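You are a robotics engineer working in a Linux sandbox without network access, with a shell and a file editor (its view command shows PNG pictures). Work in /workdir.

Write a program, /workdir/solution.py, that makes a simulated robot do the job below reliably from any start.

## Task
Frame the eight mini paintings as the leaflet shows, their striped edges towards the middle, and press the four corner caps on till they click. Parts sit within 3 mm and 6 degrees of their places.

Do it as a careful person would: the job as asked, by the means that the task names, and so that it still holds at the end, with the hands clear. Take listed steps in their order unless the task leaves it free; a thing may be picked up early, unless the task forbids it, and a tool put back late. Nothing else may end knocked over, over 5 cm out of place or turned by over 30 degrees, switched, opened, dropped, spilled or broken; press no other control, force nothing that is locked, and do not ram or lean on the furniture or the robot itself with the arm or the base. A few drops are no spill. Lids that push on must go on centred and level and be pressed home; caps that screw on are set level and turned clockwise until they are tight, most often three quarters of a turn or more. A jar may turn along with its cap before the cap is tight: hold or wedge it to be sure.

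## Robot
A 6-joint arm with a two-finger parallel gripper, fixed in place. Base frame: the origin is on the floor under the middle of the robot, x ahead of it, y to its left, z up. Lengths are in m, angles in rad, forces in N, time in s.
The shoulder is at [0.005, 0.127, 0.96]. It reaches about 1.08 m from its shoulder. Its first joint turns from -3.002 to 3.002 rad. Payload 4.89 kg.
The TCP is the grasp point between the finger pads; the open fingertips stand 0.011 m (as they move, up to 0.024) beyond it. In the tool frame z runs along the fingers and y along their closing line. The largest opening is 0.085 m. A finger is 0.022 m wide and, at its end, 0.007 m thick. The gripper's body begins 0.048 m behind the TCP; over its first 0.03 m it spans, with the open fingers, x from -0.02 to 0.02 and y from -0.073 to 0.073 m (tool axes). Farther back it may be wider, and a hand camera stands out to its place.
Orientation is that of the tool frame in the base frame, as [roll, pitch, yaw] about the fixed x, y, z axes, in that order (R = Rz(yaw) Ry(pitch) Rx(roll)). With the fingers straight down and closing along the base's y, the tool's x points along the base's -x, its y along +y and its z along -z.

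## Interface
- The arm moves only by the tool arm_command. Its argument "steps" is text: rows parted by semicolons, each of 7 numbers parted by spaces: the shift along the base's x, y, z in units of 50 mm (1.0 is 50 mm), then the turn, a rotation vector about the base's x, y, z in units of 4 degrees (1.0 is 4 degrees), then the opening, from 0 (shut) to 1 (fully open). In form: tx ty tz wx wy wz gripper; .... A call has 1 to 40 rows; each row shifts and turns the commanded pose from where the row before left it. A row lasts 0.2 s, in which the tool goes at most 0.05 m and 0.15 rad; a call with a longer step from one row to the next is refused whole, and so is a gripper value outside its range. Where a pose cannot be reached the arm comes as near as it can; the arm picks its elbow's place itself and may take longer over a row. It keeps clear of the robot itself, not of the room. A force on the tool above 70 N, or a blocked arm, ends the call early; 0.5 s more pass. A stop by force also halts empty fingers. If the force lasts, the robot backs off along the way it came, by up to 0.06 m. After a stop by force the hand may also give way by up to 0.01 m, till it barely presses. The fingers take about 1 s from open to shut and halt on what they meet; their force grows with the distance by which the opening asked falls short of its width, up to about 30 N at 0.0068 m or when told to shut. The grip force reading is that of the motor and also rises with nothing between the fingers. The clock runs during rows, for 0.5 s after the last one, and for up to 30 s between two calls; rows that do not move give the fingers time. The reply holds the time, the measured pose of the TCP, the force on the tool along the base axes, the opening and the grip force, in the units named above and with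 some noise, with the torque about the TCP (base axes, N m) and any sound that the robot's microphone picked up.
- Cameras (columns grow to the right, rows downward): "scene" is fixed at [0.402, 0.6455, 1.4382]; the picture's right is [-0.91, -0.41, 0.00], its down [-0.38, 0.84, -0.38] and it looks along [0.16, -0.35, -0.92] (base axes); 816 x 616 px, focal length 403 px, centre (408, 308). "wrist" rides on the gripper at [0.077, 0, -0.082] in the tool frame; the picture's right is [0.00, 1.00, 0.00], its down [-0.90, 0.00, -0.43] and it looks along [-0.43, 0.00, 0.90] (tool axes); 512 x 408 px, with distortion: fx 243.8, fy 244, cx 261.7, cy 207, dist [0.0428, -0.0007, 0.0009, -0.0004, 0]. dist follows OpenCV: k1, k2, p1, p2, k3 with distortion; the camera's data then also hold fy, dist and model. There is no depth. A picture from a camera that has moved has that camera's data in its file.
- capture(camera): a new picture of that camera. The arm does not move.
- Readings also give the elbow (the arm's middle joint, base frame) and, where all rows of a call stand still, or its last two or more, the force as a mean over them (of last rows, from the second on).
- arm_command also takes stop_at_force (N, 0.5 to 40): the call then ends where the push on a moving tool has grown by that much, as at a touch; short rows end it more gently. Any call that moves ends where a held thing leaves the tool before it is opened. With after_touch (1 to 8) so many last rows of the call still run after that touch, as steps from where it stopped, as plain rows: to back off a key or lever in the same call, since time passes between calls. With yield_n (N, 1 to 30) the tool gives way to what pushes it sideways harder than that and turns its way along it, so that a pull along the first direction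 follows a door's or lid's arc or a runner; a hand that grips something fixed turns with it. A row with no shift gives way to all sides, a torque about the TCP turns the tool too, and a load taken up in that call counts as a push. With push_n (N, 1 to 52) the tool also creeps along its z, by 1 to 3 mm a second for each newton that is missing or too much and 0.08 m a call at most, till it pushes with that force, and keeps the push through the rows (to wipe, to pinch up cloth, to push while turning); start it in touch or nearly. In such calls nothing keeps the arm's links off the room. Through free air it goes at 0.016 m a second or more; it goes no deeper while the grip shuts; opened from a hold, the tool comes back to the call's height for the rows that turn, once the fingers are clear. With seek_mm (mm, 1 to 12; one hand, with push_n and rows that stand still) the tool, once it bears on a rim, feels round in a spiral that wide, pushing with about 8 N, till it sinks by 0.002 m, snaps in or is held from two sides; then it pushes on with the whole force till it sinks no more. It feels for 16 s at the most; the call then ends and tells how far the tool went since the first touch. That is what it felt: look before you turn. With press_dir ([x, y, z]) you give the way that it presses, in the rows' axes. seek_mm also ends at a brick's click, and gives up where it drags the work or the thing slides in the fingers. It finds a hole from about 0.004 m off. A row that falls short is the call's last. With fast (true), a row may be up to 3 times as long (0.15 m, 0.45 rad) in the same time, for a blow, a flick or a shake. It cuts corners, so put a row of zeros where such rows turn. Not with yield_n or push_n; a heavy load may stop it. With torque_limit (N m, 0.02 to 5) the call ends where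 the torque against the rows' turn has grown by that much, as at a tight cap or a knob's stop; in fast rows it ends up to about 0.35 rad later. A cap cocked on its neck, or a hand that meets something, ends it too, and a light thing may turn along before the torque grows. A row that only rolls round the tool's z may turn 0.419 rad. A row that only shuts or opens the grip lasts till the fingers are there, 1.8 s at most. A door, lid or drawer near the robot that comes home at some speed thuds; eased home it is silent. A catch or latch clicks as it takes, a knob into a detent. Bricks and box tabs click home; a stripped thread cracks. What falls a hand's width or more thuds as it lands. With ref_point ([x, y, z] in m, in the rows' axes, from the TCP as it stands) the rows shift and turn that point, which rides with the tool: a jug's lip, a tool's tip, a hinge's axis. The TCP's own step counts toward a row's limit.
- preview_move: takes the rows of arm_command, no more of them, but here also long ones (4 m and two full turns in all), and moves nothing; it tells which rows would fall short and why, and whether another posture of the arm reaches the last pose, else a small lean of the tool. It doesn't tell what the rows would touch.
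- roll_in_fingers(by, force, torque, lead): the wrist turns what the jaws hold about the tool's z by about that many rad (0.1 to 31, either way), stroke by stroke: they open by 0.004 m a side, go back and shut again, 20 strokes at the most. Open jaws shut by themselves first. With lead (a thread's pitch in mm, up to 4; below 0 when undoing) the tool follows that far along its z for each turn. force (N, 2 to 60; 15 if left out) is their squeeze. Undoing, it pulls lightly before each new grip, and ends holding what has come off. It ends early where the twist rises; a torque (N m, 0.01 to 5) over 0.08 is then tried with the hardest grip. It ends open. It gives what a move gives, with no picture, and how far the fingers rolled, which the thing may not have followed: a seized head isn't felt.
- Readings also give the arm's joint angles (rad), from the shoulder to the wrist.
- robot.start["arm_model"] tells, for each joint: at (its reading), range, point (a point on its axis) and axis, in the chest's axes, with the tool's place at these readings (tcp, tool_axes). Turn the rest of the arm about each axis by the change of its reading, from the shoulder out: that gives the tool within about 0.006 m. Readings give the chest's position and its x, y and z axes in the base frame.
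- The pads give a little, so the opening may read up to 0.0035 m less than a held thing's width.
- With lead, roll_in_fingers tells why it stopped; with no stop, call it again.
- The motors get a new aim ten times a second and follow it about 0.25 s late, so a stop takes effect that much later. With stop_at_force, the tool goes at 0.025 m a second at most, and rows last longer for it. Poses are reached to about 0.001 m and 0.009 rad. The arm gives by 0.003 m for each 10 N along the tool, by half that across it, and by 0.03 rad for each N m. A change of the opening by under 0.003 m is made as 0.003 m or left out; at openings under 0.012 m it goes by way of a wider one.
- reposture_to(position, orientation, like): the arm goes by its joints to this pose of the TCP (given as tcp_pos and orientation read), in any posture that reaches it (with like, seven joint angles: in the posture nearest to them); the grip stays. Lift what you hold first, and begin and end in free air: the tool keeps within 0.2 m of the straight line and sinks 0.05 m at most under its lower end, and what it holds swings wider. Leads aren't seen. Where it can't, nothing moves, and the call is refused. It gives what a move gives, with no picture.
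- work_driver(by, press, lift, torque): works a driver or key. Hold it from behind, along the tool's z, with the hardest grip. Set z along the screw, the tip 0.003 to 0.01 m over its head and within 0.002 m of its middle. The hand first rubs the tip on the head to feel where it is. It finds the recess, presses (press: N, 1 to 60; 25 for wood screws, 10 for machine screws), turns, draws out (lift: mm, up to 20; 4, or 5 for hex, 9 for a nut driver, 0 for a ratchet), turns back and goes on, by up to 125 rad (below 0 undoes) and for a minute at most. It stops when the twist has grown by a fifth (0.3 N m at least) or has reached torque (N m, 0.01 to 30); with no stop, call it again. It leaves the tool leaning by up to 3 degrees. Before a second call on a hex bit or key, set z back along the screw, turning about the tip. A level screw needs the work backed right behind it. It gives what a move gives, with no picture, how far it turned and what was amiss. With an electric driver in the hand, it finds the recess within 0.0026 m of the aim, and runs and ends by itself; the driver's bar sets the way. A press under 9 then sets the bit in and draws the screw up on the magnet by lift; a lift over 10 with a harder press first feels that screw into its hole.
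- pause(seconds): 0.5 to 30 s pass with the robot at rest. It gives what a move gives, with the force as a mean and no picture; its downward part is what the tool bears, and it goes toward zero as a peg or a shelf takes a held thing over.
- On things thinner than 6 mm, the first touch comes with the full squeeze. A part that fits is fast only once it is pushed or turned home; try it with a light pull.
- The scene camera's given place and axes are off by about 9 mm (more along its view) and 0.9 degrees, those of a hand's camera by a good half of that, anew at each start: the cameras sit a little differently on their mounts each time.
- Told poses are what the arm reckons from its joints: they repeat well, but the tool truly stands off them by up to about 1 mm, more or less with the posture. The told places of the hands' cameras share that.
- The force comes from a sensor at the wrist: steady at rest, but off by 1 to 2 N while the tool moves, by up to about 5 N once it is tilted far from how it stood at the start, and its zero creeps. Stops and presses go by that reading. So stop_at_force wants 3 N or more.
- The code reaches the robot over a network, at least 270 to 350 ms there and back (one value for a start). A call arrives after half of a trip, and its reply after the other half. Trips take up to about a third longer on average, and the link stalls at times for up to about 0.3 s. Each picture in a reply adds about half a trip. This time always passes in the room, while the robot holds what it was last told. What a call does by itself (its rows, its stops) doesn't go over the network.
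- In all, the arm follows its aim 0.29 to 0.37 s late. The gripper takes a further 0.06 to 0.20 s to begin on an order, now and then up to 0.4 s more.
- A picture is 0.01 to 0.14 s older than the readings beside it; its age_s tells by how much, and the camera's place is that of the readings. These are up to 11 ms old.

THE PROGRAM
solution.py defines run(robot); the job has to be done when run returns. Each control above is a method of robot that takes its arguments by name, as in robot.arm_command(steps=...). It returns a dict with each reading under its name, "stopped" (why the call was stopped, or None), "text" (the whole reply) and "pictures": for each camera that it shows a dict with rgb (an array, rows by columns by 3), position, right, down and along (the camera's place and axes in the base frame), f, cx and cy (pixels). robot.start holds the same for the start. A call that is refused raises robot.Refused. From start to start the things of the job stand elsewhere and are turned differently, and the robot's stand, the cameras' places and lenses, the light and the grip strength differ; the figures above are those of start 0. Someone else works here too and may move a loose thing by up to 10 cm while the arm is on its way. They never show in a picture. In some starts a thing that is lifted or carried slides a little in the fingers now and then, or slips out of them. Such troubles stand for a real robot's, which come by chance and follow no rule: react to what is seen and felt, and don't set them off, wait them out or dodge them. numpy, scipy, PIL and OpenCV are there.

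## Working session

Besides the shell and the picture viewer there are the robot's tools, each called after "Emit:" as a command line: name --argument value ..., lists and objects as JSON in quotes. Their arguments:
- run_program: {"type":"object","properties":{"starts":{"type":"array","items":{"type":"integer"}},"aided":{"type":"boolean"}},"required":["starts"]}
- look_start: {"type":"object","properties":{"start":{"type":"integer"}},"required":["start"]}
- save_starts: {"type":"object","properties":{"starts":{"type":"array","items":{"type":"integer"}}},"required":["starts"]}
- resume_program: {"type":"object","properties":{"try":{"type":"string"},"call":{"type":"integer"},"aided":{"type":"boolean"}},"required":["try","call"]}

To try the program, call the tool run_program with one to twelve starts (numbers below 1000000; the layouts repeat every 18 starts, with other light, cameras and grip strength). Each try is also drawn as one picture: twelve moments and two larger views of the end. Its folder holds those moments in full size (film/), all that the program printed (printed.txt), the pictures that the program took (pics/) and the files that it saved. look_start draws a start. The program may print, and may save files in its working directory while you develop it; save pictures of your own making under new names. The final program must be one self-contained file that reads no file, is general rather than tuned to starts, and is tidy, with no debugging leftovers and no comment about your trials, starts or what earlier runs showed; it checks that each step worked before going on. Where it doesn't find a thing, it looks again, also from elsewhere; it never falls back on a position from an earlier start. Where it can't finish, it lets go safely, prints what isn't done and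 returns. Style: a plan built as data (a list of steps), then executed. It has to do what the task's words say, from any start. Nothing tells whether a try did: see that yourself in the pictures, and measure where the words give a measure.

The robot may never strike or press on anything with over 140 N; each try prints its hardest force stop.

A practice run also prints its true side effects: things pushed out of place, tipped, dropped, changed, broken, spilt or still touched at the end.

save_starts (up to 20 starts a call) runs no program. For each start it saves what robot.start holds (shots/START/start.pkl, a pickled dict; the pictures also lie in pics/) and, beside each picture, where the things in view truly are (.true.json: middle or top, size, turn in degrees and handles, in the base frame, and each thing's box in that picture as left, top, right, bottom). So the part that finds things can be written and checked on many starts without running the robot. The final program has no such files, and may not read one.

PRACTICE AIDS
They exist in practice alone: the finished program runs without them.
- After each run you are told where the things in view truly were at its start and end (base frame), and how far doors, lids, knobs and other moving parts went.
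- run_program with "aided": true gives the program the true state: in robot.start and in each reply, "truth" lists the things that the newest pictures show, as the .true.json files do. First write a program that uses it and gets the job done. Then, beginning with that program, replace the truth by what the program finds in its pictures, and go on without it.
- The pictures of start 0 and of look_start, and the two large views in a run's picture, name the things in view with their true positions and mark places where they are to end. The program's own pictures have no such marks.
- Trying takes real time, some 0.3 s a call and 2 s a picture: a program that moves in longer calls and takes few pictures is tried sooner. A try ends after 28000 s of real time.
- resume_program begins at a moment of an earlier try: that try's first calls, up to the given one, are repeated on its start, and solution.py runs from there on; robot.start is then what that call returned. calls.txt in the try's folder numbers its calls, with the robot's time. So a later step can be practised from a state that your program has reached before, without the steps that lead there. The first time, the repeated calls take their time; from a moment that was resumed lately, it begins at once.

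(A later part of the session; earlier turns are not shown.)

View /workdir/tmp/m0.png

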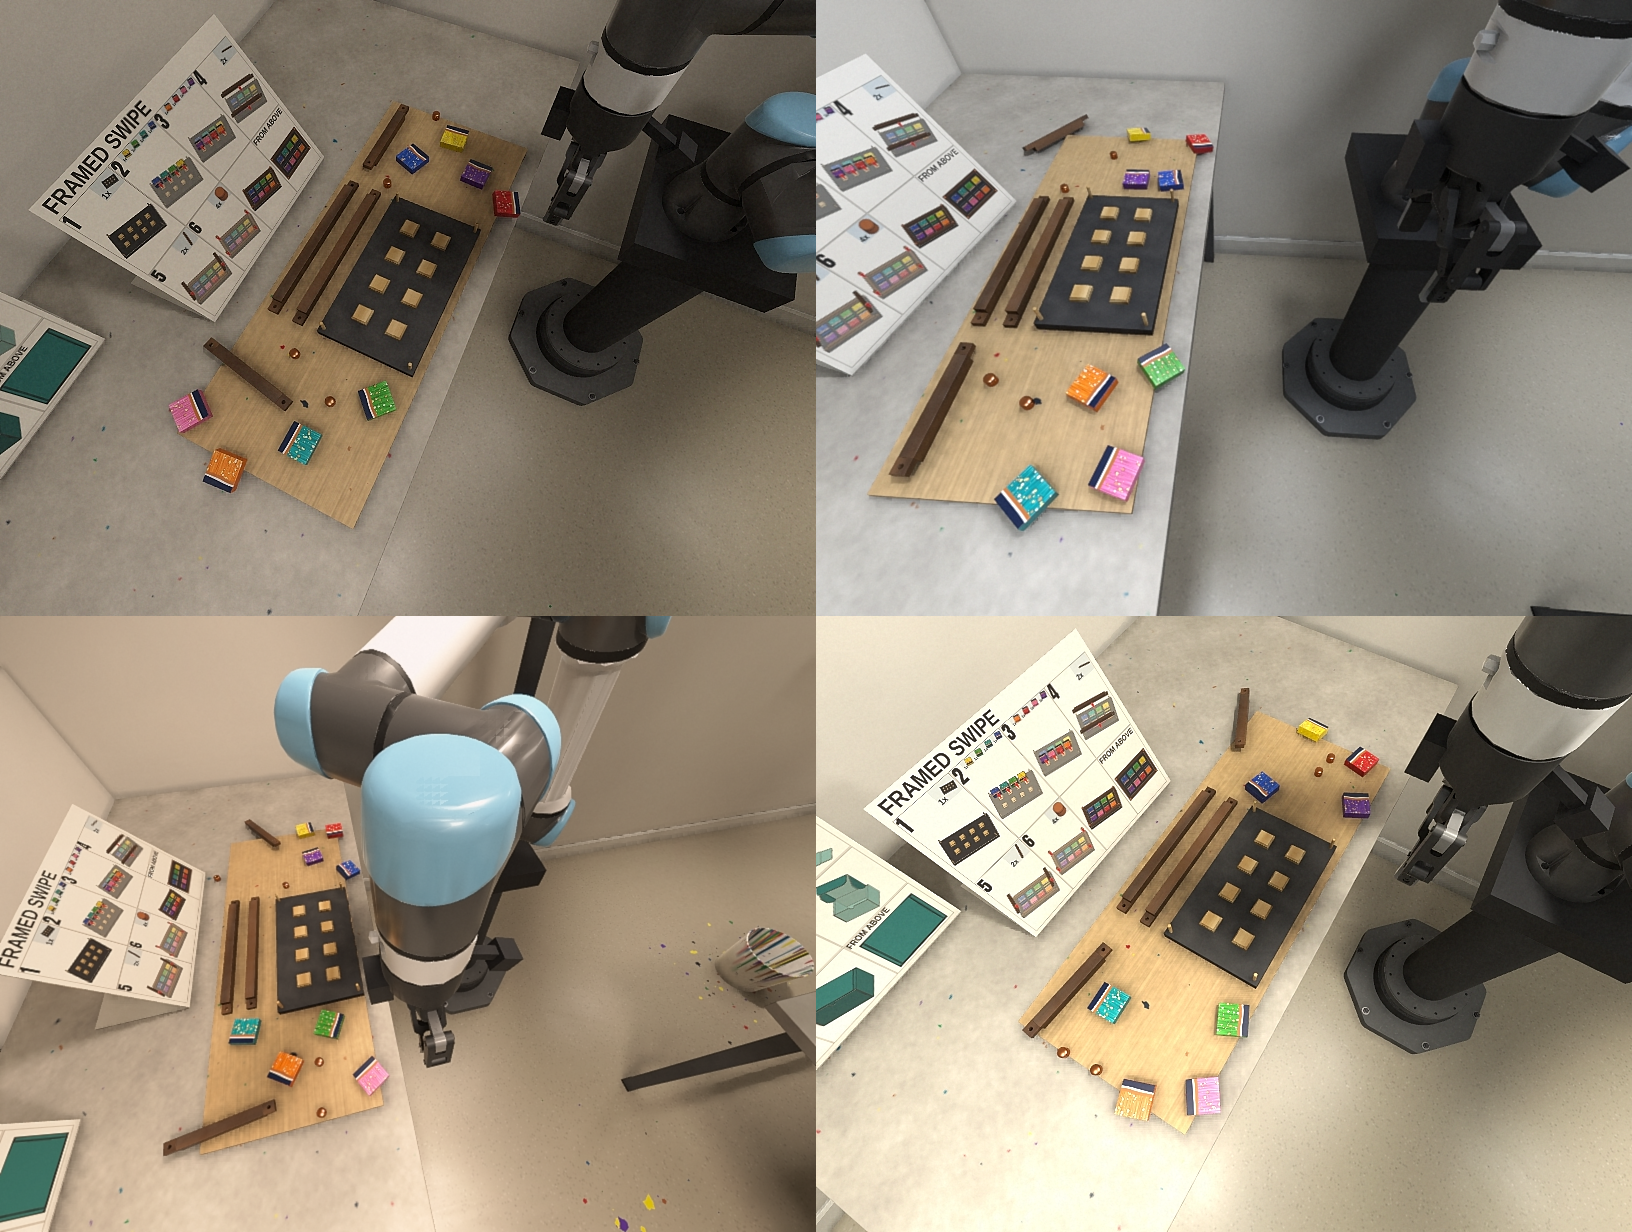

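View /workdir/tmp/m1.png

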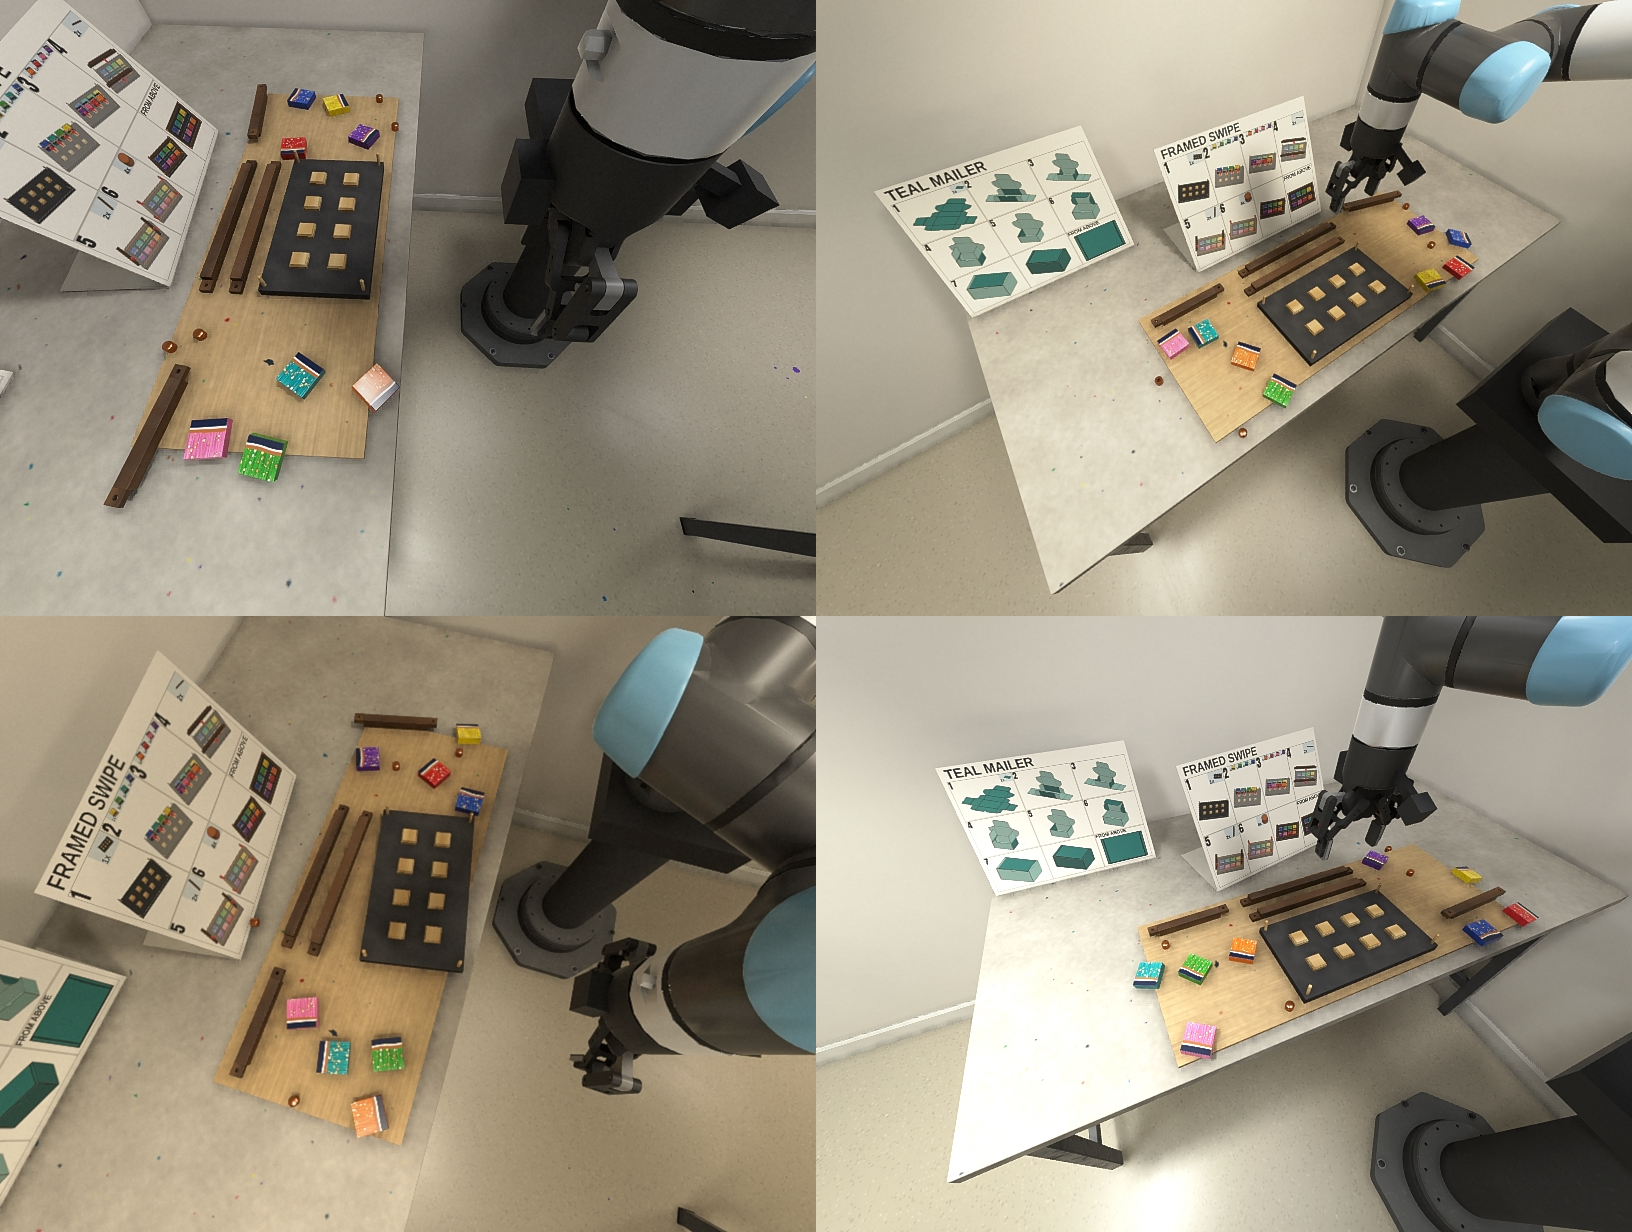

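View /workdir/tmp/m2.png

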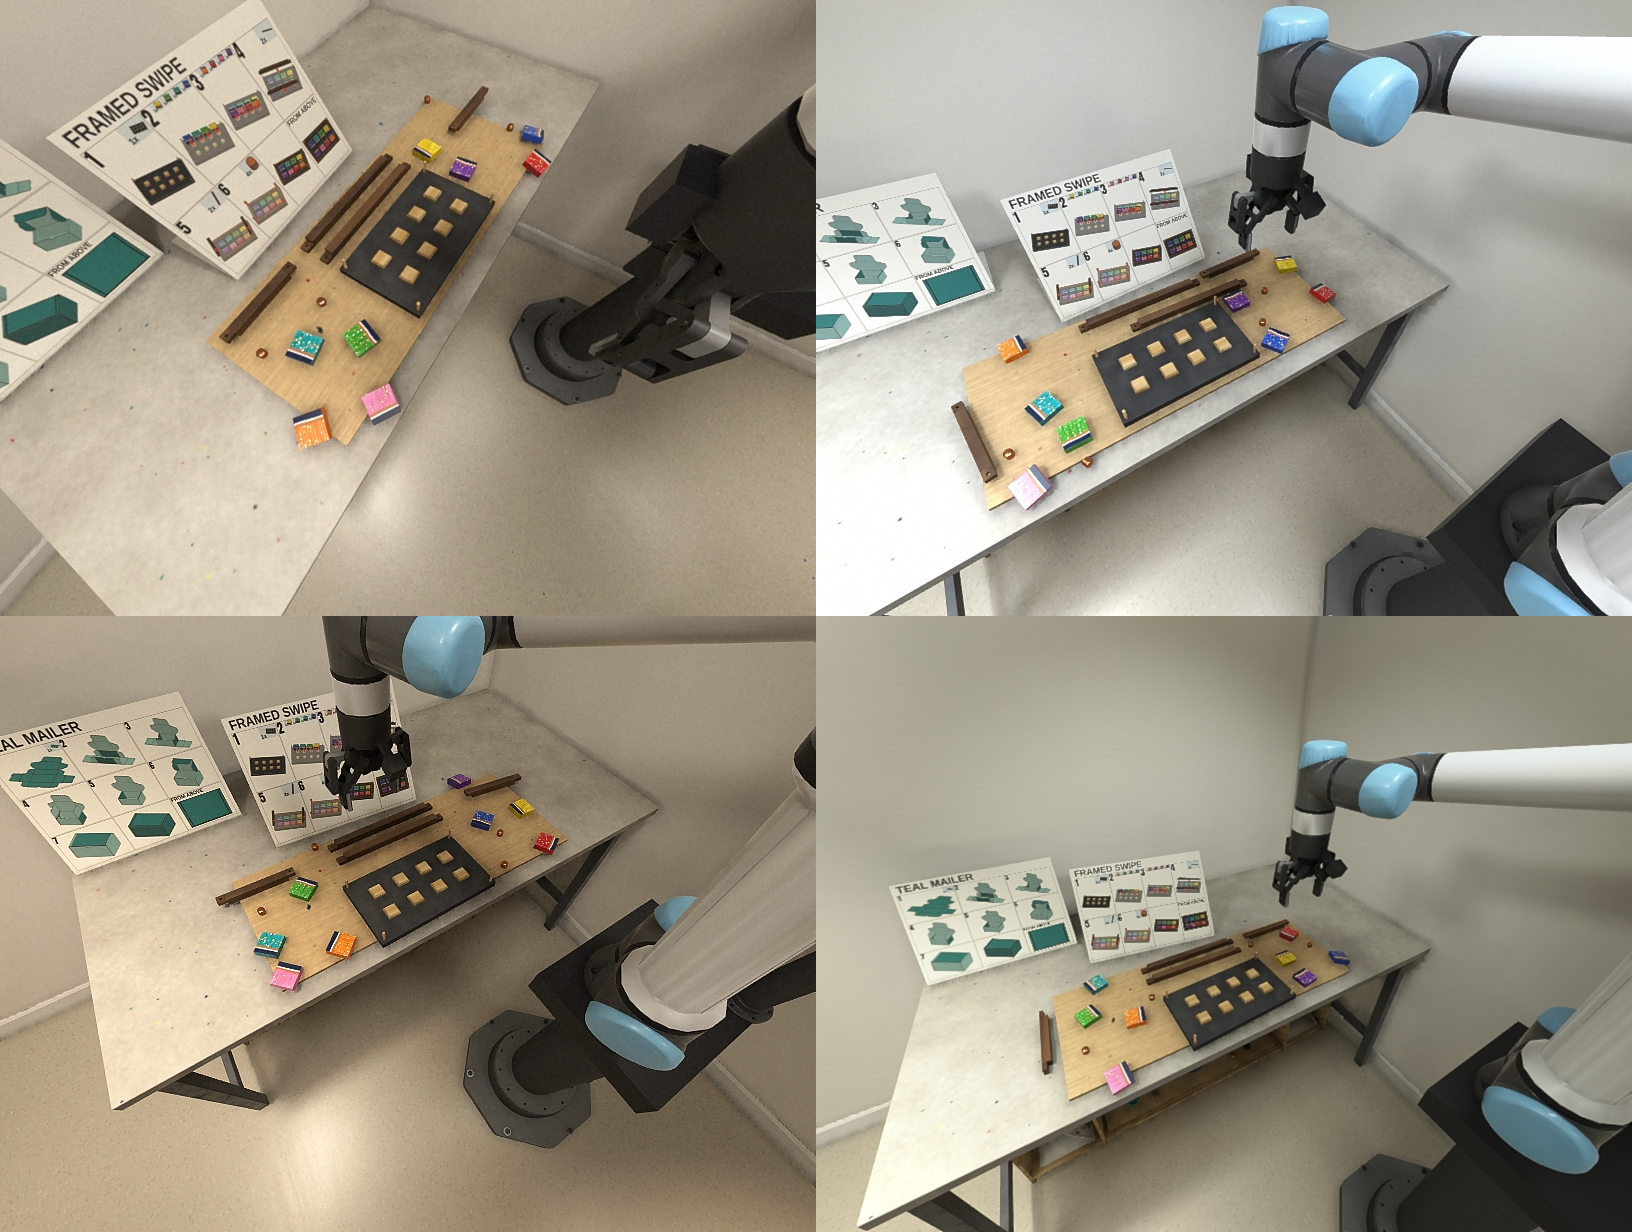

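View /workdir/tmp/m3.png

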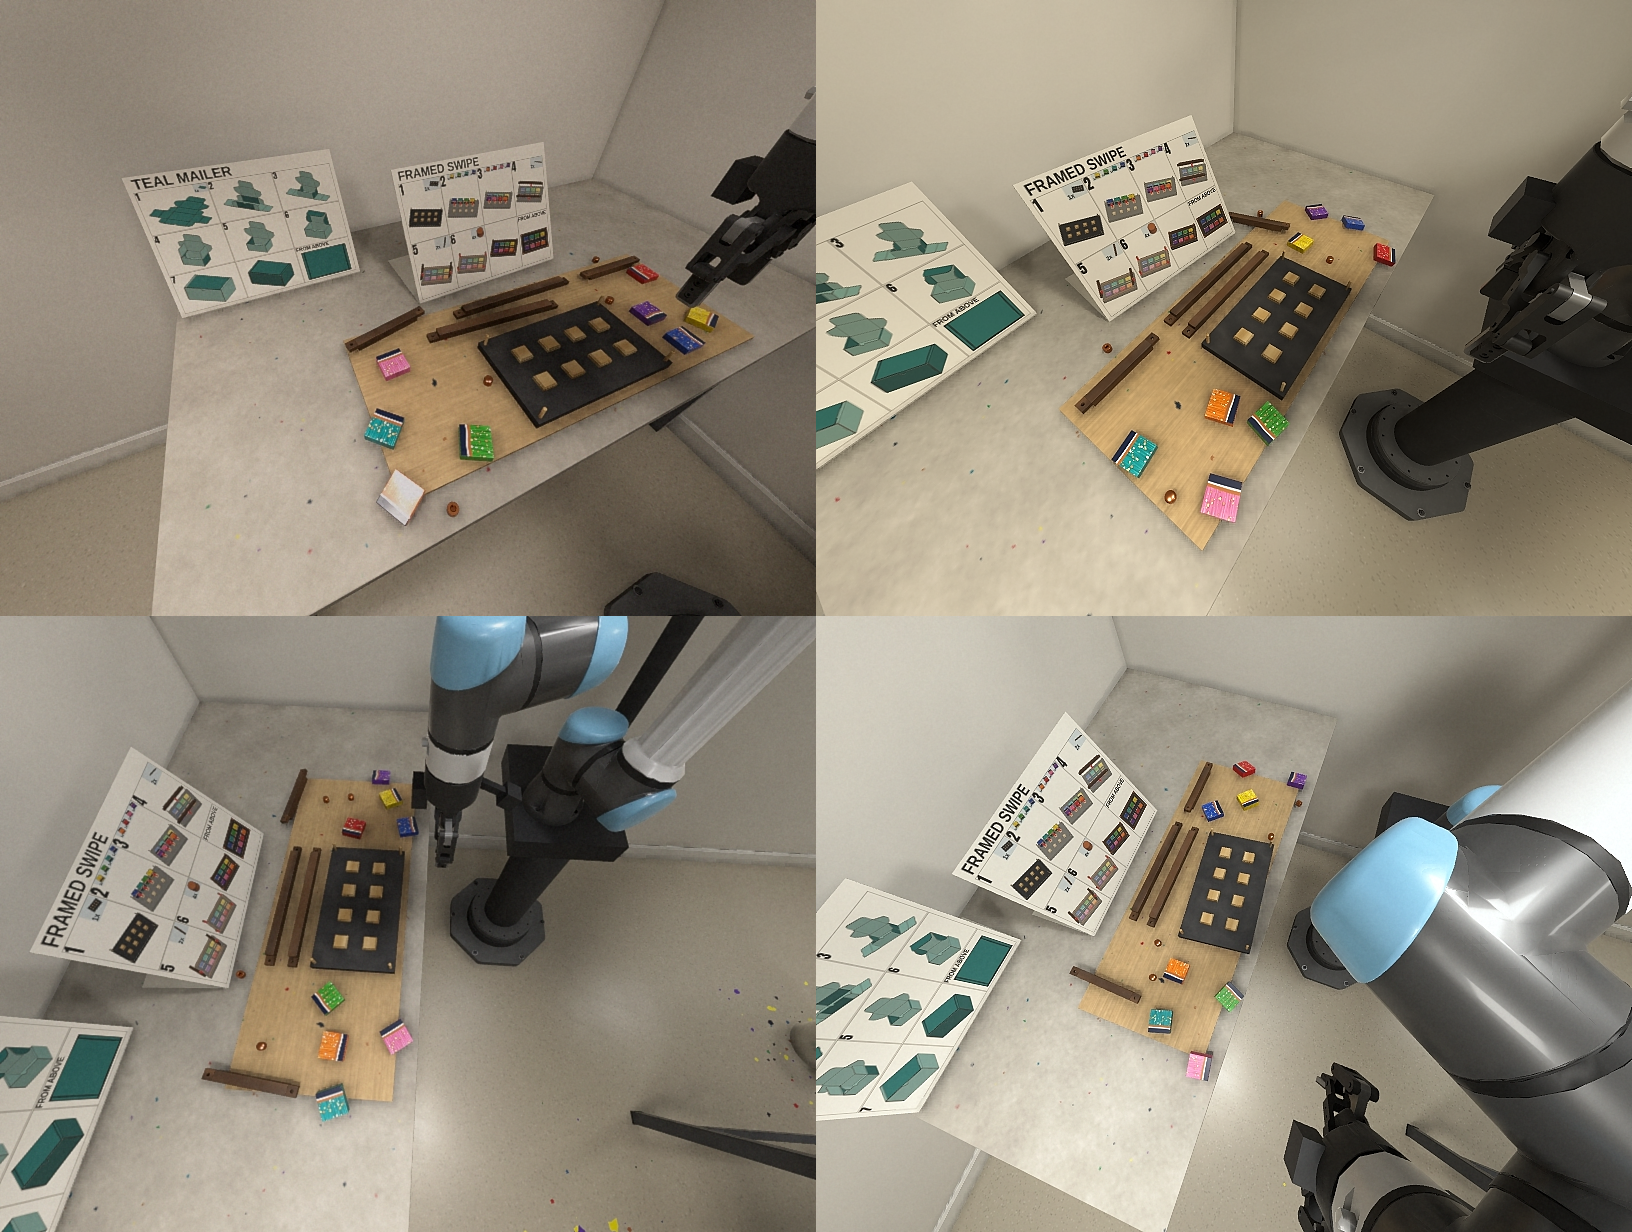

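```bash
cd /workdir; grep "^   " tmp/all.txt | awk '{print}' | grep -v " 0 \[0.749" | cut -c1-110; python3 - <<'E'
import json,numpy as np
P=[]
for i in range(18):
    for c in ['scene','wrist']:
        for t in json.load(open(f'/workdir/shots/{i}/pics/000_{c}.true.json'))['things']:
            P.append(t['centre'])
P=np.array(P); print(P.min(0),P.max(0), np.hypot(P[:,0]-0.06,P[:,1]).max(), np.hypot(P[:,0]-0.06,P[:,1]).min())
print(sorted(set(np.round(np.hypot(P[:,0]-0.06,P[:,1]),3)))[-12:])
E
```

```text
    mini painting [0.408, 0.111, 0.756] [0.051, 0.051, 0.016] 116.0 13 [0.74, 0.771] []
    mini painting [0.654, 0.773, 0.754] [0.051, 0.051, 0.016] 4.0 14 [0.74, 0.769] []
    mini painting [0.514, 0.38, 0.756] [0.051, 0.051, 0.016] 42.0 13 [0.74, 0.772] []
    mini painting [0.515, -0.217, 0.756] [0.051, 0.051, 0.016] 31.0 14 [0.74, 0.772] []
    mini painting [0.669, -0.248, 0.756] [0.051, 0.051, 0.016] -66.0 15 [0.74, 0.773] []
    short frame rail [0.87, -0.239, 0.753] [0.188, 0.02, 0.02] -123.0 28 [0.74, 0.767] []
    corner cap [0.787, -0.093, 0.747] [0.017, 0.017, 0.015] 74.0 180 [0.74, 0.755] []
    mini painting [0.414, -0.036, 0.754] [0.051, 0.051, 0.016] 118.0 11 [0.74, 0.769] []
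    short frame rail [0.66, -0.25, 0.758] [0.188, 0.02, 0.02] -56.0 7 [0.738, 0.777] []
    mini painting [0.611, -0.102, 0.755] [0.051, 0.051, 0.016] -5.0 16 [0.74, 0.77] []
    short frame rail [0.761, -0.047, 0.757] [0.188, 0.02, 0.02] -64.0 10 [0.738, 0.776] []
    mini painting [0.461, 0.519, 0.755] [0.051, 0.051, 0.016] 50.0 12 [0.74, 0.771] []
    mini painting [0.605, 0.623, 0.756] [0.051, 0.051, 0.016] -10.0 16 [0.74, 0.772] []
    corner cap [0.356, 0.522, 0.747] [0.017, 0.017, 0.015] -17.0 0 [0.74, 0.755] []
    corner cap [0.538, 0.605, 0.747] [0.017, 0.017, 0.015] 87.0 180 [0.74, 0.755] []
    mini painting [0.443, -0.254, 0.755] [0.051, 0.051, 0.016] -44.0 12 [0.74, 0.771] []
    corner cap [0.744, 0.51, 0.748] [0.017, 0.017, 0.015] -75.0 88 [0.737, 0.76] []
    mini painting [0.469, -0.046, 0.754] [0.051, 0.051, 0.016] 20.0 12 [0.74, 0.769] []
    mini painting [0.426, -0.151, 0.755] [0.051, 0.051, 0.016] -175.0 12 [0.74, 0.77] []
    mini painting [0.575, -0.157, 0.754] [0.051, 0.051, 0.016] 89.0 14 [0.74, 0.768] []
    mini painting [0.585, 0.678, 0.756] [0.051, 0.051, 0.016] -121.0 14 [0.74, 0.773] []
    mini painting [0.457, -0.022, 0.754] [0.051, 0.051, 0.016] 174.0 13 [0.74, 0.768] []
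    mini painting [0.464, 0.632, 0.755] [0.051, 0.051, 0.016] 59.0 12 [0.74, 0.77] []
    mini painting [0.503, -0.106, 0.757] [0.051, 0.051, 0.016] -75.0 17 [0.74, 0.773] []
    mini painting [0.538, 0.723, 0.756] [0.051, 0.051, 0.016] -130.0 13 [0.74, 0.771] []
    corner cap [0.568, 0.564, 0.748] [0.017, 0.017, 0.015] -62.0 91 [0.739, 0.758] []
    mini painting [0.576, 0.66, 0.756] [0.051, 0.051, 0.016] -164.0 16 [0.74, 0.773] []
    mini painting [0.67, -0.092, 0.756] [0.051, 0.051, 0.016] -78.0 17 [0.74, 0.773] []
    mini painting [0.766, -0.13, 0.754] [0.051, 0.051, 0.016] 2.0 13 [0.74, 0.767] []
    mini painting [0.513, 0.668, 0.755] [0.051, 0.051, 0.016] -172.0 15 [0.74, 0.771] []
    mini painting [0.576, -0.049, 0.756] [0.051, 0.051, 0.016] -113.0 15 [0.74, 0.772] []
    short frame rail [0.703, 0.803, 0.75] [0.188, 0.02, 0.02] -2.0 90 [0.74, 0.76] []
    corner cap [0.499, 0.527, 0.747] [0.017, 0.017, 0.015] 16.0 180 [0.74, 0.755] []
    corner cap [0.859, -0.137, 0.747] [0.017, 0.017, 0.015] 60.0 0 [0.74, 0.755] []
    mini painting [0.543, 0.588, 0.755] [0.051, 0.051, 0.016] 31.0 16 [0.74, 0.77] []
    corner cap [0.774, -0.037, 0.747] [0.017, 0.017, 0.015] -115.0 180 [0.74, 0.755] []
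    corner cap [0.777, 0.541, 0.747] [0.017, 0.017, 0.015] -10.0 180 [0.74, 0.755] []
    mini painting [0.414, -0.07, 0.756] [0.051, 0.051, 0.016] 111.0 14 [0.74, 0.772] []
    mini painting [0.531, -0.151, 0.756] [0.051, 0.051, 0.016] 31.0 13 [0.74, 0.771] []
    short frame rail [0.751, 0.015, 0.759] [0.188, 0.02, 0.02] -171.0 7 [0.738, 0.78] []
    corner cap [0.78, 0.499, 0.747] [0.017, 0.017, 0.015] 72.0 180 [0.74, 0.755] []
    mini painting [0.525, -0.108, 0.754] [0.051, 0.051, 0.016] -87.0 14 [0.74, 0.768] []
    mini painting [0.534, 0.732, 0.756] [0.051, 0.051, 0.016] 21.0 14 [0.74, 0.771] []
    short frame rail [0.76, -0.015, 0.756] [0.188, 0.02, 0.02] 83.0 20 [0.739, 0.773] []
    corner cap [0.405, -0.134, 0.748] [0.017, 0.017, 0.015] -111.0 88 [0.737, 0.76] []
    mini painting [0.412, 0.472, 0.755] [0.051, 0.051, 0.016] -24.0 13 [0.74, 0.771] []
    mini painting [0.424, 0.638, 0.754] [0.051, 0.051, 0.016] 99.0 13 [0.74, 0.767] []
    mini painting [0.434, -0.211, 0.753] [0.051, 0.051, 0.016] -89.0 13 [0.74, 0.767] []
    mini painting [0.603, -0.197, 0.757] [0.051, 0.051, 0.016] -32.0 15 [0.74, 0.773] []
    corner cap [0.461, 0.612, 0.747] [0.017, 0.017, 0.015] -38.0 0 [0.74, 0.755] []
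    mini painting [0.456, -0.05, 0.754] [0.051, 0.051, 0.016] 175.0 13 [0.74, 0.768] []
    mini painting [0.575, 0.682, 0.756] [0.051, 0.051, 0.016] 39.0 13 [0.74, 0.771] []
    mini painting [0.64, -0.152, 0.755] [0.051, 0.051, 0.016] 13.0 15 [0.74, 0.771] []
    corner cap [0.407, 0.571, 0.748] [0.017, 0.017, 0.015] 91.0 90 [0.739, 0.758] []
    corner cap [0.409, 0.133, 0.748] [0.017, 0.017, 0.015] -92.0 88 [0.737, 0.76] []
    mini painting [0.416, -0.037, 0.754] [0.051, 0.051, 0.016] 90.0 13 [0.74, 0.768] []
[ 0.356 -0.254  0.747] [0.897 0.803 0.772] 1.0440043103359296 0.34027782766439546
[np.float64(0.924), np.float64(0.925), np.float64(0.927), np.float64(0.935), np.float64(0.952), np.float64(0.961), np.float64(0.975), np.float64(0.979), np.float64(1.0), np.float64(1.011), np.float64(1.029), np.float64(1.044)]
```

```bash
cd /workdir; mkdir -p dev; cat > dev/base.py <<'E'
import time, pickle
import numpy as np
from scipy.spatial.transform import Rotation as Rot
DOWN=np.diag([-1.,1,-1])
def Rz(a): return Rot.from_euler('z',a,degrees=True).as_matrix()
def Ry(a): return Rot.from_euler('y',a,degrees=True).as_matrix()
def Rx(a): return Rot.from_euler('x',a,degrees=True).as_matrix()
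class Arm:
    def __init__(s,robot):
        s.r=robot; s.take(robot.start); s.g=robot.start['gripper_width']/0.085; s.g=min(s.g,1); s.n=0
        s.cp=s.p.copy(); s.cR=s.R.copy()
    def take(s,o):
        s.o=o; s.p=np.array(o['tcp_pos']); s.R=Rot.from_euler('xyz',o['orientation']).as_matrix()
    def sync(s): s.cp=s.p.copy(); s.cR=s.R.copy()
    def cmd(s,rows,**k):
        o=s.r.arm_command(steps=';'.join(' '.join('%.5f'%v for v in r) for r in rows),**k); s.take(o)
        for r in rows:
            s.cp=s.cp+np.array(r[:3])*0.05; s.cR=Rot.from_rotvec(np.radians(4)*np.array(r[3:6])).as_matrix()@s.cR
        print('t=%.1f'%o['time'],'p',s.p,'err mm',np.round((s.p-s.cp)*1000,1),'deg',np.round(np.degrees(Rot.from_matrix(s.R@s.cR.T).as_rotvec()),2),'F',o['contact_force'],'T',o['torque'],'w',o['gripper_width'],o['grip_force'],o['stopped'],{k:v for k,v in o.items() if k not in('time','tcp_pos','orientation','contact_force','torque','gripper_width','grip_force','stopped','text','pictures','joint angles','elbow','chest position','chest axes','truth')})
        if o['stopped'] or 'push_n' in k or 'yield_n' in k: s.sync()
        return o
    def go(s,p=None,R=None,g=None,v=0.045,hold=1,**k):
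        p=s.cp if p is None else np.array(p,float); R=s.cR if R is None else R
        if g is not None: s.g=g
        d=p-s.cp; w=Rot.from_matrix(R@s.cR.T).as_rotvec()
        n=max(1,int(np.ceil(max(np.linalg.norm(d)/v,np.linalg.norm(w)/0.14))))
        rows=[[*(d/n/0.05),*(w/n/np.radians(4)),s.g]]*n+[[0]*6+[s.g]]*hold
        for i in range(0,len(rows),40):
            o=s.cmd(rows[i:i+40],**k)
            if o['stopped']: break
        return o
    def grip(s,g):
        s.g=g; return s.cmd([[0]*6+[g]]*2)
    def cap(s,name,cam='wrist'):
        o=s.r.capture(camera=cam)
        d=dict(o['pictures'][cam]); d['p']=s.p; d['R']=s.R; d['w']=s.o['gripper_width']; d['truth']=o.get('truth')
        pickle.dump(d,open(name+'.pkl','wb'))
        import cv2; cv2.imwrite(name+'.png',np.asarray(d['rgb'])[:,:,::-1])
        return o
    def view(s,target,dist,R):
        "put camera so that its axis hits target"
        c=np.array([0.077,0,-0.082]); a=np.array([-0.43,0,0.903])
        return s.go(np.array(target)-R@(c+a*dist),R)
E
cat > dev/e1.py <<'E'
def run(robot):
    A=Arm(robot)
    print([m for m in dir(robot) if not m.startswith('_')])
    t=time.time()
    o=A.go([0.53,0.35,1.0]); print(o['text'],o.keys(),type(o['pictures']),time.time()-t); print(list(o['pictures']),time.time()-t)
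    o=A.cap('a0'); print(o['text'],o.keys(),time.time()-t)
    A.go([0.53,0.35,0.88]); A.cap('a1')
    A.grip(0); A.cap('a2')
    A.go([0.62,0.35,0.95],Ry(-25)@DOWN,g=1); A.cap('l0')
    A.go([0.72,0.25,0.93],Ry(-40)@DOWN); A.cap('l1')
    A.go([0.72,0.40,0.95],Ry(-40)@DOWN); A.cap('l2')
    A.go([0.6,0.5,0.95],DOWN)
    A.go([0.479,0.577,0.81],DOWN); A.cap('p0')
    A.go([0.551,0.611,0.80],DOWN); A.cap('c0')
    A.go([0.69,0.50,0.81],DOWN); A.cap('r0')
    A.go([0.63,0.64,0.81],DOWN); A.cap('r1')
    A.go([0.45,0.50,0.83],DOWN); A.cap('b0')
    A.go([0.50,0.40,0.81],DOWN); A.cap('b1')
    o=robot.preview_move(steps='10 0 0 0 0 0 1'); print(o)
E
cat dev/base.py dev/e1.py > solution.py
```

```text
(no output)
```

Emit:
run_program --starts '[0]' --aided true

```text
start 0: the program ran to its end; ended at 33 s after 26 calls; force stops 0; side effects: none; picture: runs/003_start0/film.png
truly, at the start (base frame, m): backing board middle [0.531, 0.354, 0.772], turned -91.0 degrees; mini painting middle [0.629, 0.084, 0.757], turned -23.0 degrees; mini painting middle [0.564, 0.688, 0.757], turned 89.0 degrees; mini painting middle [0.479, 0.577, 0.757], turned 134.0 degrees; mini painting middle [0.567, -0.005, 0.757], turned 4.0 degrees; mini painting middle [0.49, 0.066, 0.757], turned 177.0 degrees; mini painting middle [0.756, 0.718, 0.757], turned 146.0 degrees; mini painting middle [0.408, 0.111, 0.756], turned 116.0 degrees; mini painting middle [0.654, 0.773, 0.754], turned 4.0 degrees; long frame rail middle [0.668, 0.351, 0.759], turned -91.0 degrees; short frame rail middle [0.7, 0.626, 0.759], turned 168.0 degrees; long frame rail middle [0.72, 0.35, 0.759], turned -91.0 degrees; short frame rail middle [0.704, 0.055, 0.759], turned -91.0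 degrees; corner cap middle [0.647, 0.562, 0.756], turned -51.0 degrees; corner cap middle [0.551, 0.611, 0.756], turned 141.0 degrees; corner cap middle [0.63, -0.051, 0.756], turned 137.0 degrees
truly, at the end (base frame, m): backing board middle [0.531, 0.354, 0.772], turned -91.0 degrees; mini painting middle [0.629, 0.084, 0.757], turned -23.0 degrees; mini painting middle [0.564, 0.688, 0.757], turned 89.0 degrees; mini painting middle [0.479, 0.577, 0.757], turned 134.0 degrees; mini painting middle [0.567, -0.005, 0.757], turned 4.0 degrees; mini painting middle [0.756, 0.718, 0.757], turned 146.0 degrees; mini painting middle [0.654, 0.773, 0.754], turned 4.0 degrees; long frame rail middle [0.668, 0.351, 0.759], turned -91.0 degrees; short frame rail middle [0.7, 0.626, 0.759], turned 168.0 degrees; long frame rail middle [0.72, 0.35, 0.759], turned -91.0 degrees; short frame rail middle [0.704, 0.055, 0.759], turned -91.0 degrees; corner cap middle [0.647, 0.562, 0.756], turned -51.0 degrees; corner cap middle [0.551, 0.611, 0.756], turned 141.0 degrees; corner cap middle [0.63, -0.051, 0.756], turned 137.0 degrees; framing board middle [0.586, 0.353, 0.744], turned -91.0 degrees; frame leaflet middle [0.909, 0.358, 0.873], turned -90.0 degrees
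ld fall short': 'row 1 (row 1: joint 3 at its end (1 is at the shoulder); short by 0.109 m and 0.0 rad; no clear posture reaches the last pose from here)', 'truth': [{'name': 'backing board', 'centre': [0.531, 0.354, 0.772], 'size': [0.32, 0.188, 0.046], 'yaw': -91.0, 'tilt': 0, 'foot_top_z': [0.749, 0.795]}, {'name': 'mini painting', 'centre': [0.629, 0.084, 0.757], 'size': [0.051, 0.051, 0.016], 'yaw': -23.0, 'tilt': 0, 'foot_top_z': [0.749, 0.765]}, {'name': 'mini painting', 'centre': [0.564, 0.688, 0.757], 'size': [0.051, 0.051, 0.016], 'yaw': 89.0, 'tilt': 0, 'foot_top_z': [0.749, 0.765]}, {'name': 'mini painting', 'centre': [0.479, 0.577, 0.757], 'size': [0.051, 0.051, 0.016], 'yaw': 134.0, 'tilt': 0, 'foot_top_z': [0.749, 0.765]}, {'name': 'mini painting', 'centre': [0.567, -0.005, 0.757], 'size': [0.051, 0.051, 0.016], 'yaw': 4.0, 'tilt': 0, 'foot_top_z': [0.749, 0.765]}, {'name': 'mini painting', 'centre': [0.49, 0.066, 0.757], 'size': [0.051, 0.051, 0.016], 'yaw': 177.0, 'tilt': 0, 'foot_top_z': [0.749, 0.765]}, {'name': 'mini painting', 'centre': [0.756, 0.718, 0.757], 'size': [0.051, 0.051, 0.016], 'yaw': 146.0, 'tilt': 0, 'foot_top_z': [0.749, 0.765]}, {'name': 'mini painting', 'centre': [0.408, 0.111, 0.756], 'size': [0.051, 0.051, 0.016], 'yaw': 116.0, 'tilt': 13, 'foot_top_z': [0.74, 0.771]}, {'name': 'mini painting', 'centre': [0.654, 0.773, 0.754], 'size': [0.051, 0.051, 0.016], 'yaw': 4.0, 'tilt': 14, 'foot_top_z': [0.74, 0.769]}, {'name': 'long frame rail', 'centre': [0.668, 0.351, 0.759], 'size': [0.32, 0.02, 0.02], 'yaw': -91.0, 'tilt': 0, 'foot_top_z': [0.749, 0.769]}, {'name': 'short frame rail', 'centre': [0.7, 0.626, 0.759], 'size': [0.188, 0.02, 0.02], 'yaw': 168.0, 'tilt': 0, 'foot_top_z': [0.749, 0.769]}, {'name': 'long frame rail', 'centre':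 [0.72, 0.35, 0.759], 'size': [0.32, 0.02, 0.02], 'yaw': -91.0, 'tilt': 0, 'foot_top_z': [0.749, 0.769]}, {'name': 'short frame rail', 'centre': [0.704, 0.055, 0.759], 'size': [0.188, 0.02, 0.02], 'yaw': -91.0, 'tilt': 0, 'foot_top_z': [0.749, 0.769]}, {'name': 'corner cap', 'centre': [0.647, 0.562, 0.756], 'size': [0.017, 0.017, 0.015], 'yaw': -51.0, 'tilt': 0, 'foot_top_z': [0.749, 0.764]}, {'name': 'corner cap', 'centre': [0.551, 0.611, 0.756], 'size': [0.017, 0.017, 0.015], 'yaw': 141.0, 'tilt': 0, 'foot_top_z': [0.749, 0.764]}, {'name': 'corner cap', 'centre': [0.63, -0.051, 0.756], 'size': [0.017, 0.017, 0.015], 'yaw': 137.0, 'tilt': 0, 'foot_top_z': [0.749, 0.764]}], 'pictures': {}}
```

```bash
cd /workdir; ls -R runs/003_start0 | head -80 | tr '\n' ' '; cut -c1-330 runs/003_start0/printed.txt; cat runs/003_start0/calls.txt | cut -c1-150 | head
```

```text
runs/003_start0: a0.pkl a0.png a1.pkl a1.png a2.pkl a2.png b0.pkl b0.png b1.pkl b1.png c0.pkl c0.png calls.txt film film.png l0.pkl l0.png l1.pkl l1.png l2.pkl l2.png p0.pkl p0.png pics printed.txt r0.pkl r0.png r1.pkl r1.png solution.py  runs/003_start0/film: 00_0s.png 01_7s.png 02_7s.png 03_12s.png 04_12s.png 05_19s.png 06_19s.png 07_27s.png 08_27s.png 09_32s.png 10_32s.png 11_33s.png  runs/003_start0/pics: 000_scene.json 000_scene.png 000_wrist.json 000_wrist.png 002_wrist.json 002_wrist.png 004_wrist.json 004_wrist.png 007_wrist.json 007_wrist.png 009_wrist.json 009_wrist.png 011_wrist.json 011_wrist.png 014_wrist.json 014_wrist.png 018_wrist.json 018_wrist.png 020_wrist.json 020_wrist.png 022_wrist.json 022_wrist.png 025_wrist.json 025_wrist.png 027_wrist.json 027_wrist.png 030_wrist.json 030_wrist.png ['Refused', 'start']
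t=2.0 p [0.5292 0.3503 0.9997] err mm [-0.8  0.3 -0.3] deg [-0.    0.11 -0.  ] F [-0.2, -0.3, 0.1] T [0.05, -0.02, -0.01] w 0.0851 0.0 None {"joints allow a turn about the tool's z of": [2.618, -3.316]}
time: 2.0
tcp_pos: [0.5292, 0.3503, 0.9997]
orientation: [3.141, -0.002, -3.14]
contact_force: [-0.2, -0.3, 0.1]
torque: [0.05, -0.02, -0.01]
gripper_width: 0.0851
grip_force: 0.0
joint angles: [0.41, 0.239, 0.0, 1.672, 1.909, 1.571, 0.408]
elbow: [0.1499, 0.0469, 1.3731]
joints allow a turn about the tool's z of: [2.618, -3.316]
chest position: [-0.0001, 0.0, 0.96]
chest axes: [[1.0, 0.0, 0.0], [0.0, 1.0, 0.0], [0.0, 0.0, 1.0]] dict_keys(['stopped', 'text', 'time', 'tcp_pos', 'orientation', 'contact_force', 'torque', 'gripper_width', 'grip_force', 'joint angles', 'elbow', "joints allow a turn about the tool's z of", 'chest position', 'chest axes', 'truth', 'pictures']) <class 'dict'> 1.073
[] 1.0736587047576904
taken dict_keys(['stopped', 'text', 'taken', 'truth', 'pictures']) 1.7183117866516113
t=4.2 p [0.5295 0.3499 0.8797] err mm [-0.5 -0.1 -0.3] deg [-0.    0.11 -0.  ] F [0.1, -0.3, 0.2] T [0.02, 0.05, 0.0] w 0.0851 0.1 None {"joints allow a turn about the tool's z of": [2.618, -3.316]}
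t=7.1 p [0.5296 0.3498 0.8799] err mm [-0.4 -0.2 -0.1] deg [0. 0. 0.] F [0.1, -0.2, 0.2] T [0.0, 0.03, 0.01] w 0.0 24.1 None {'mean force': [0.17, 0.02, 0.23], "joints allow a turn about the tool's z of": [2.618, -3.316]}
t=9.5 p [0.6194 0.3501 0.9503] err mm [-0.6  0.1  0.3] deg [0.19 0.02 0.18] F [-2.2, 2.0, 0.5] T [-0.26, -0.27, -0.13] w 0.0848 0.0 None {"joints allow a turn about the tool's z of": [2.618, -3.316]}
t=11.9 p [0.7202 0.2495 0.9303] err mm [ 0.2 -0.5  0.3] deg [ 0.07  0.01 -0.03] F [-3.5, 3.3, 1.2] T [-0.33, -0.29, -0.29] w 0.0848 0.0 None {"joints allow a turn about the tool's z of": [2.793, -3.142]}
t=14.2 p [0.7196 0.4    0.9503] err mm [-0.4  0.   0.3] deg [ 0.03  0.12 -0.07] F [-3.1, 2.7, 0.8] T [-0.29, -0.31, -0.26] w 0.0848 0.1 None {"joints allow a turn about the tool's z of": [2.618, -3.316]}
t=16.8 p [0.5992 0.4997 0.9506] err mm [-0.8 -0.3  0.6] deg [-0.21 -0.11 -0.09] F [0.3, -0.1, 0.0] T [0.02, 0.06, 0.01] w 0.0848 0.1 None {"joints allow a turn about the tool's z of": [2.443, -3.491]}
t=18.9 p [0.4781 0.5769 0.8102] err mm [-0.9 -0.1  0.2] deg [-0.21 -0.11 -0.09] F [0.0, -0.2, -0.5] T [0.06, 0.0, 0.0] w 0.0848 0.0 None {"joints allow a turn about the tool's z of": [2.269, -3.665]}
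t=21.0 p [0.5509 0.6104 0.8   ] err mm [-0.1 -0.6  0. ] deg [-0.21  0.   -0.09] F [-0.2, -0.2, -0.1] T [0.04, -0.02, 0.01] w 0.0848 0.1 None {"joints allow a turn about the tool's z of": [2.269, -3.665]}
t=23.4 p [0.6898 0.4998 0.81  ] err mm [-0.2 -0.2  0. ] deg [ 0.02  0.11 -0.09] F [-0.3, 0.1, -0.5] T [-0.01, -0.03, 0.02] w 0.0848 0.1 None {"joints allow a turn about the tool's z of": [2.443, -3.491]}
t=26.6 p [0.6295 0.6398 0.8105] err mm [-0.5 -0.2  0.5] deg [ 0.02 -0.   -0.09] F [0.2, -0.5, 0.1] T [0.06, 0.02, -0.01] w 0.0848 0.1 None {"joints allow a turn about the tool's z of": [2.269, -3.665]}
t=29.4 p [0.4497 0.5001 0.8304] err mm [-0.3  0.1  0.4] deg [ 0.02 -0.   -0.09] F [-0.2, 0.2, -0.1] T [-0.05, -0.02, -0.02] w 0.0848 0.0 None {"joints allow a turn about the tool's z of": [2.269, -3.665]}
t=32.3 p [0.4997 0.3998 0.8098] err mm [-0.3 -0.2 -0.2] deg [ 0.02 -0.   -0.09] F [-0.1, 0.0, 0.0] T [-0.01, -0.02, 0.0] w 0.0848 0.1 None {"joints allow a turn about the tool's z of": [2.443, -3.491]}
{'stopped': None, 'text': 'would fall short: row 1 (row 1: joint 3 at its end (1 is at the shoulder); short by 0.109 m and 0.0 rad; no clear posture reaches the last pose from here)', 'would fall short': 'row 1 (row 1: joint 3 at its end (1 is at the shoulder); short by 0.109 m and 0.0 rad; no clear posture reaches the last pose
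1 2.0 s arm_command
2 2.3 s capture
3 4.2 s arm_command
4 4.5 s capture
5 7.1 s arm_command
6 7.5 s capture
7 9.5 s arm_command
8 9.8 s capture
9 11.9 s arm_command
10 12.2 s capture
```

```bash
cd /workdir; cat > dev/mont.py <<'E'
import sys,cv2,numpy as np
out,cols,sc=sys.argv[1],int(sys.argv[2]),float(sys.argv[3])
ims=[]
for f in sys.argv[4:]:
    i=cv2.imread(f); i=cv2.resize(i,None,fx=sc,fy=sc,interpolation=cv2.INTER_CUBIC if sc>1 else cv2.INTER_AREA)
    cv2.putText(i,'/'.join(f.split('/')[-2:])[-28:],(3,14),0,0.45,(0,255,255),1); ims.append(i)
h=max(i.shape[0] for i in ims); w=max(i.shape[1] for i in ims)
ims=[cv2.copyMakeBorder(i,0,h-i.shape[0],0,w-i.shape[1],0) for i in ims]
while len(ims)%cols: ims.append(ims[0]*0)
cv2.imwrite(out,np.vstack([np.hstack(ims[i:i+cols]) for i in range(0,len(ims),cols)]))
E
R=runs/003_start0; python3 dev/mont.py tmp/a.png 1 2.5 $R/l1.png; python3 dev/mont.py tmp/b.png 3 1.3 $R/{a1,a2,p0,c0,r0,r1,b0,b1,l2}.png
```

```text
(no output)
```

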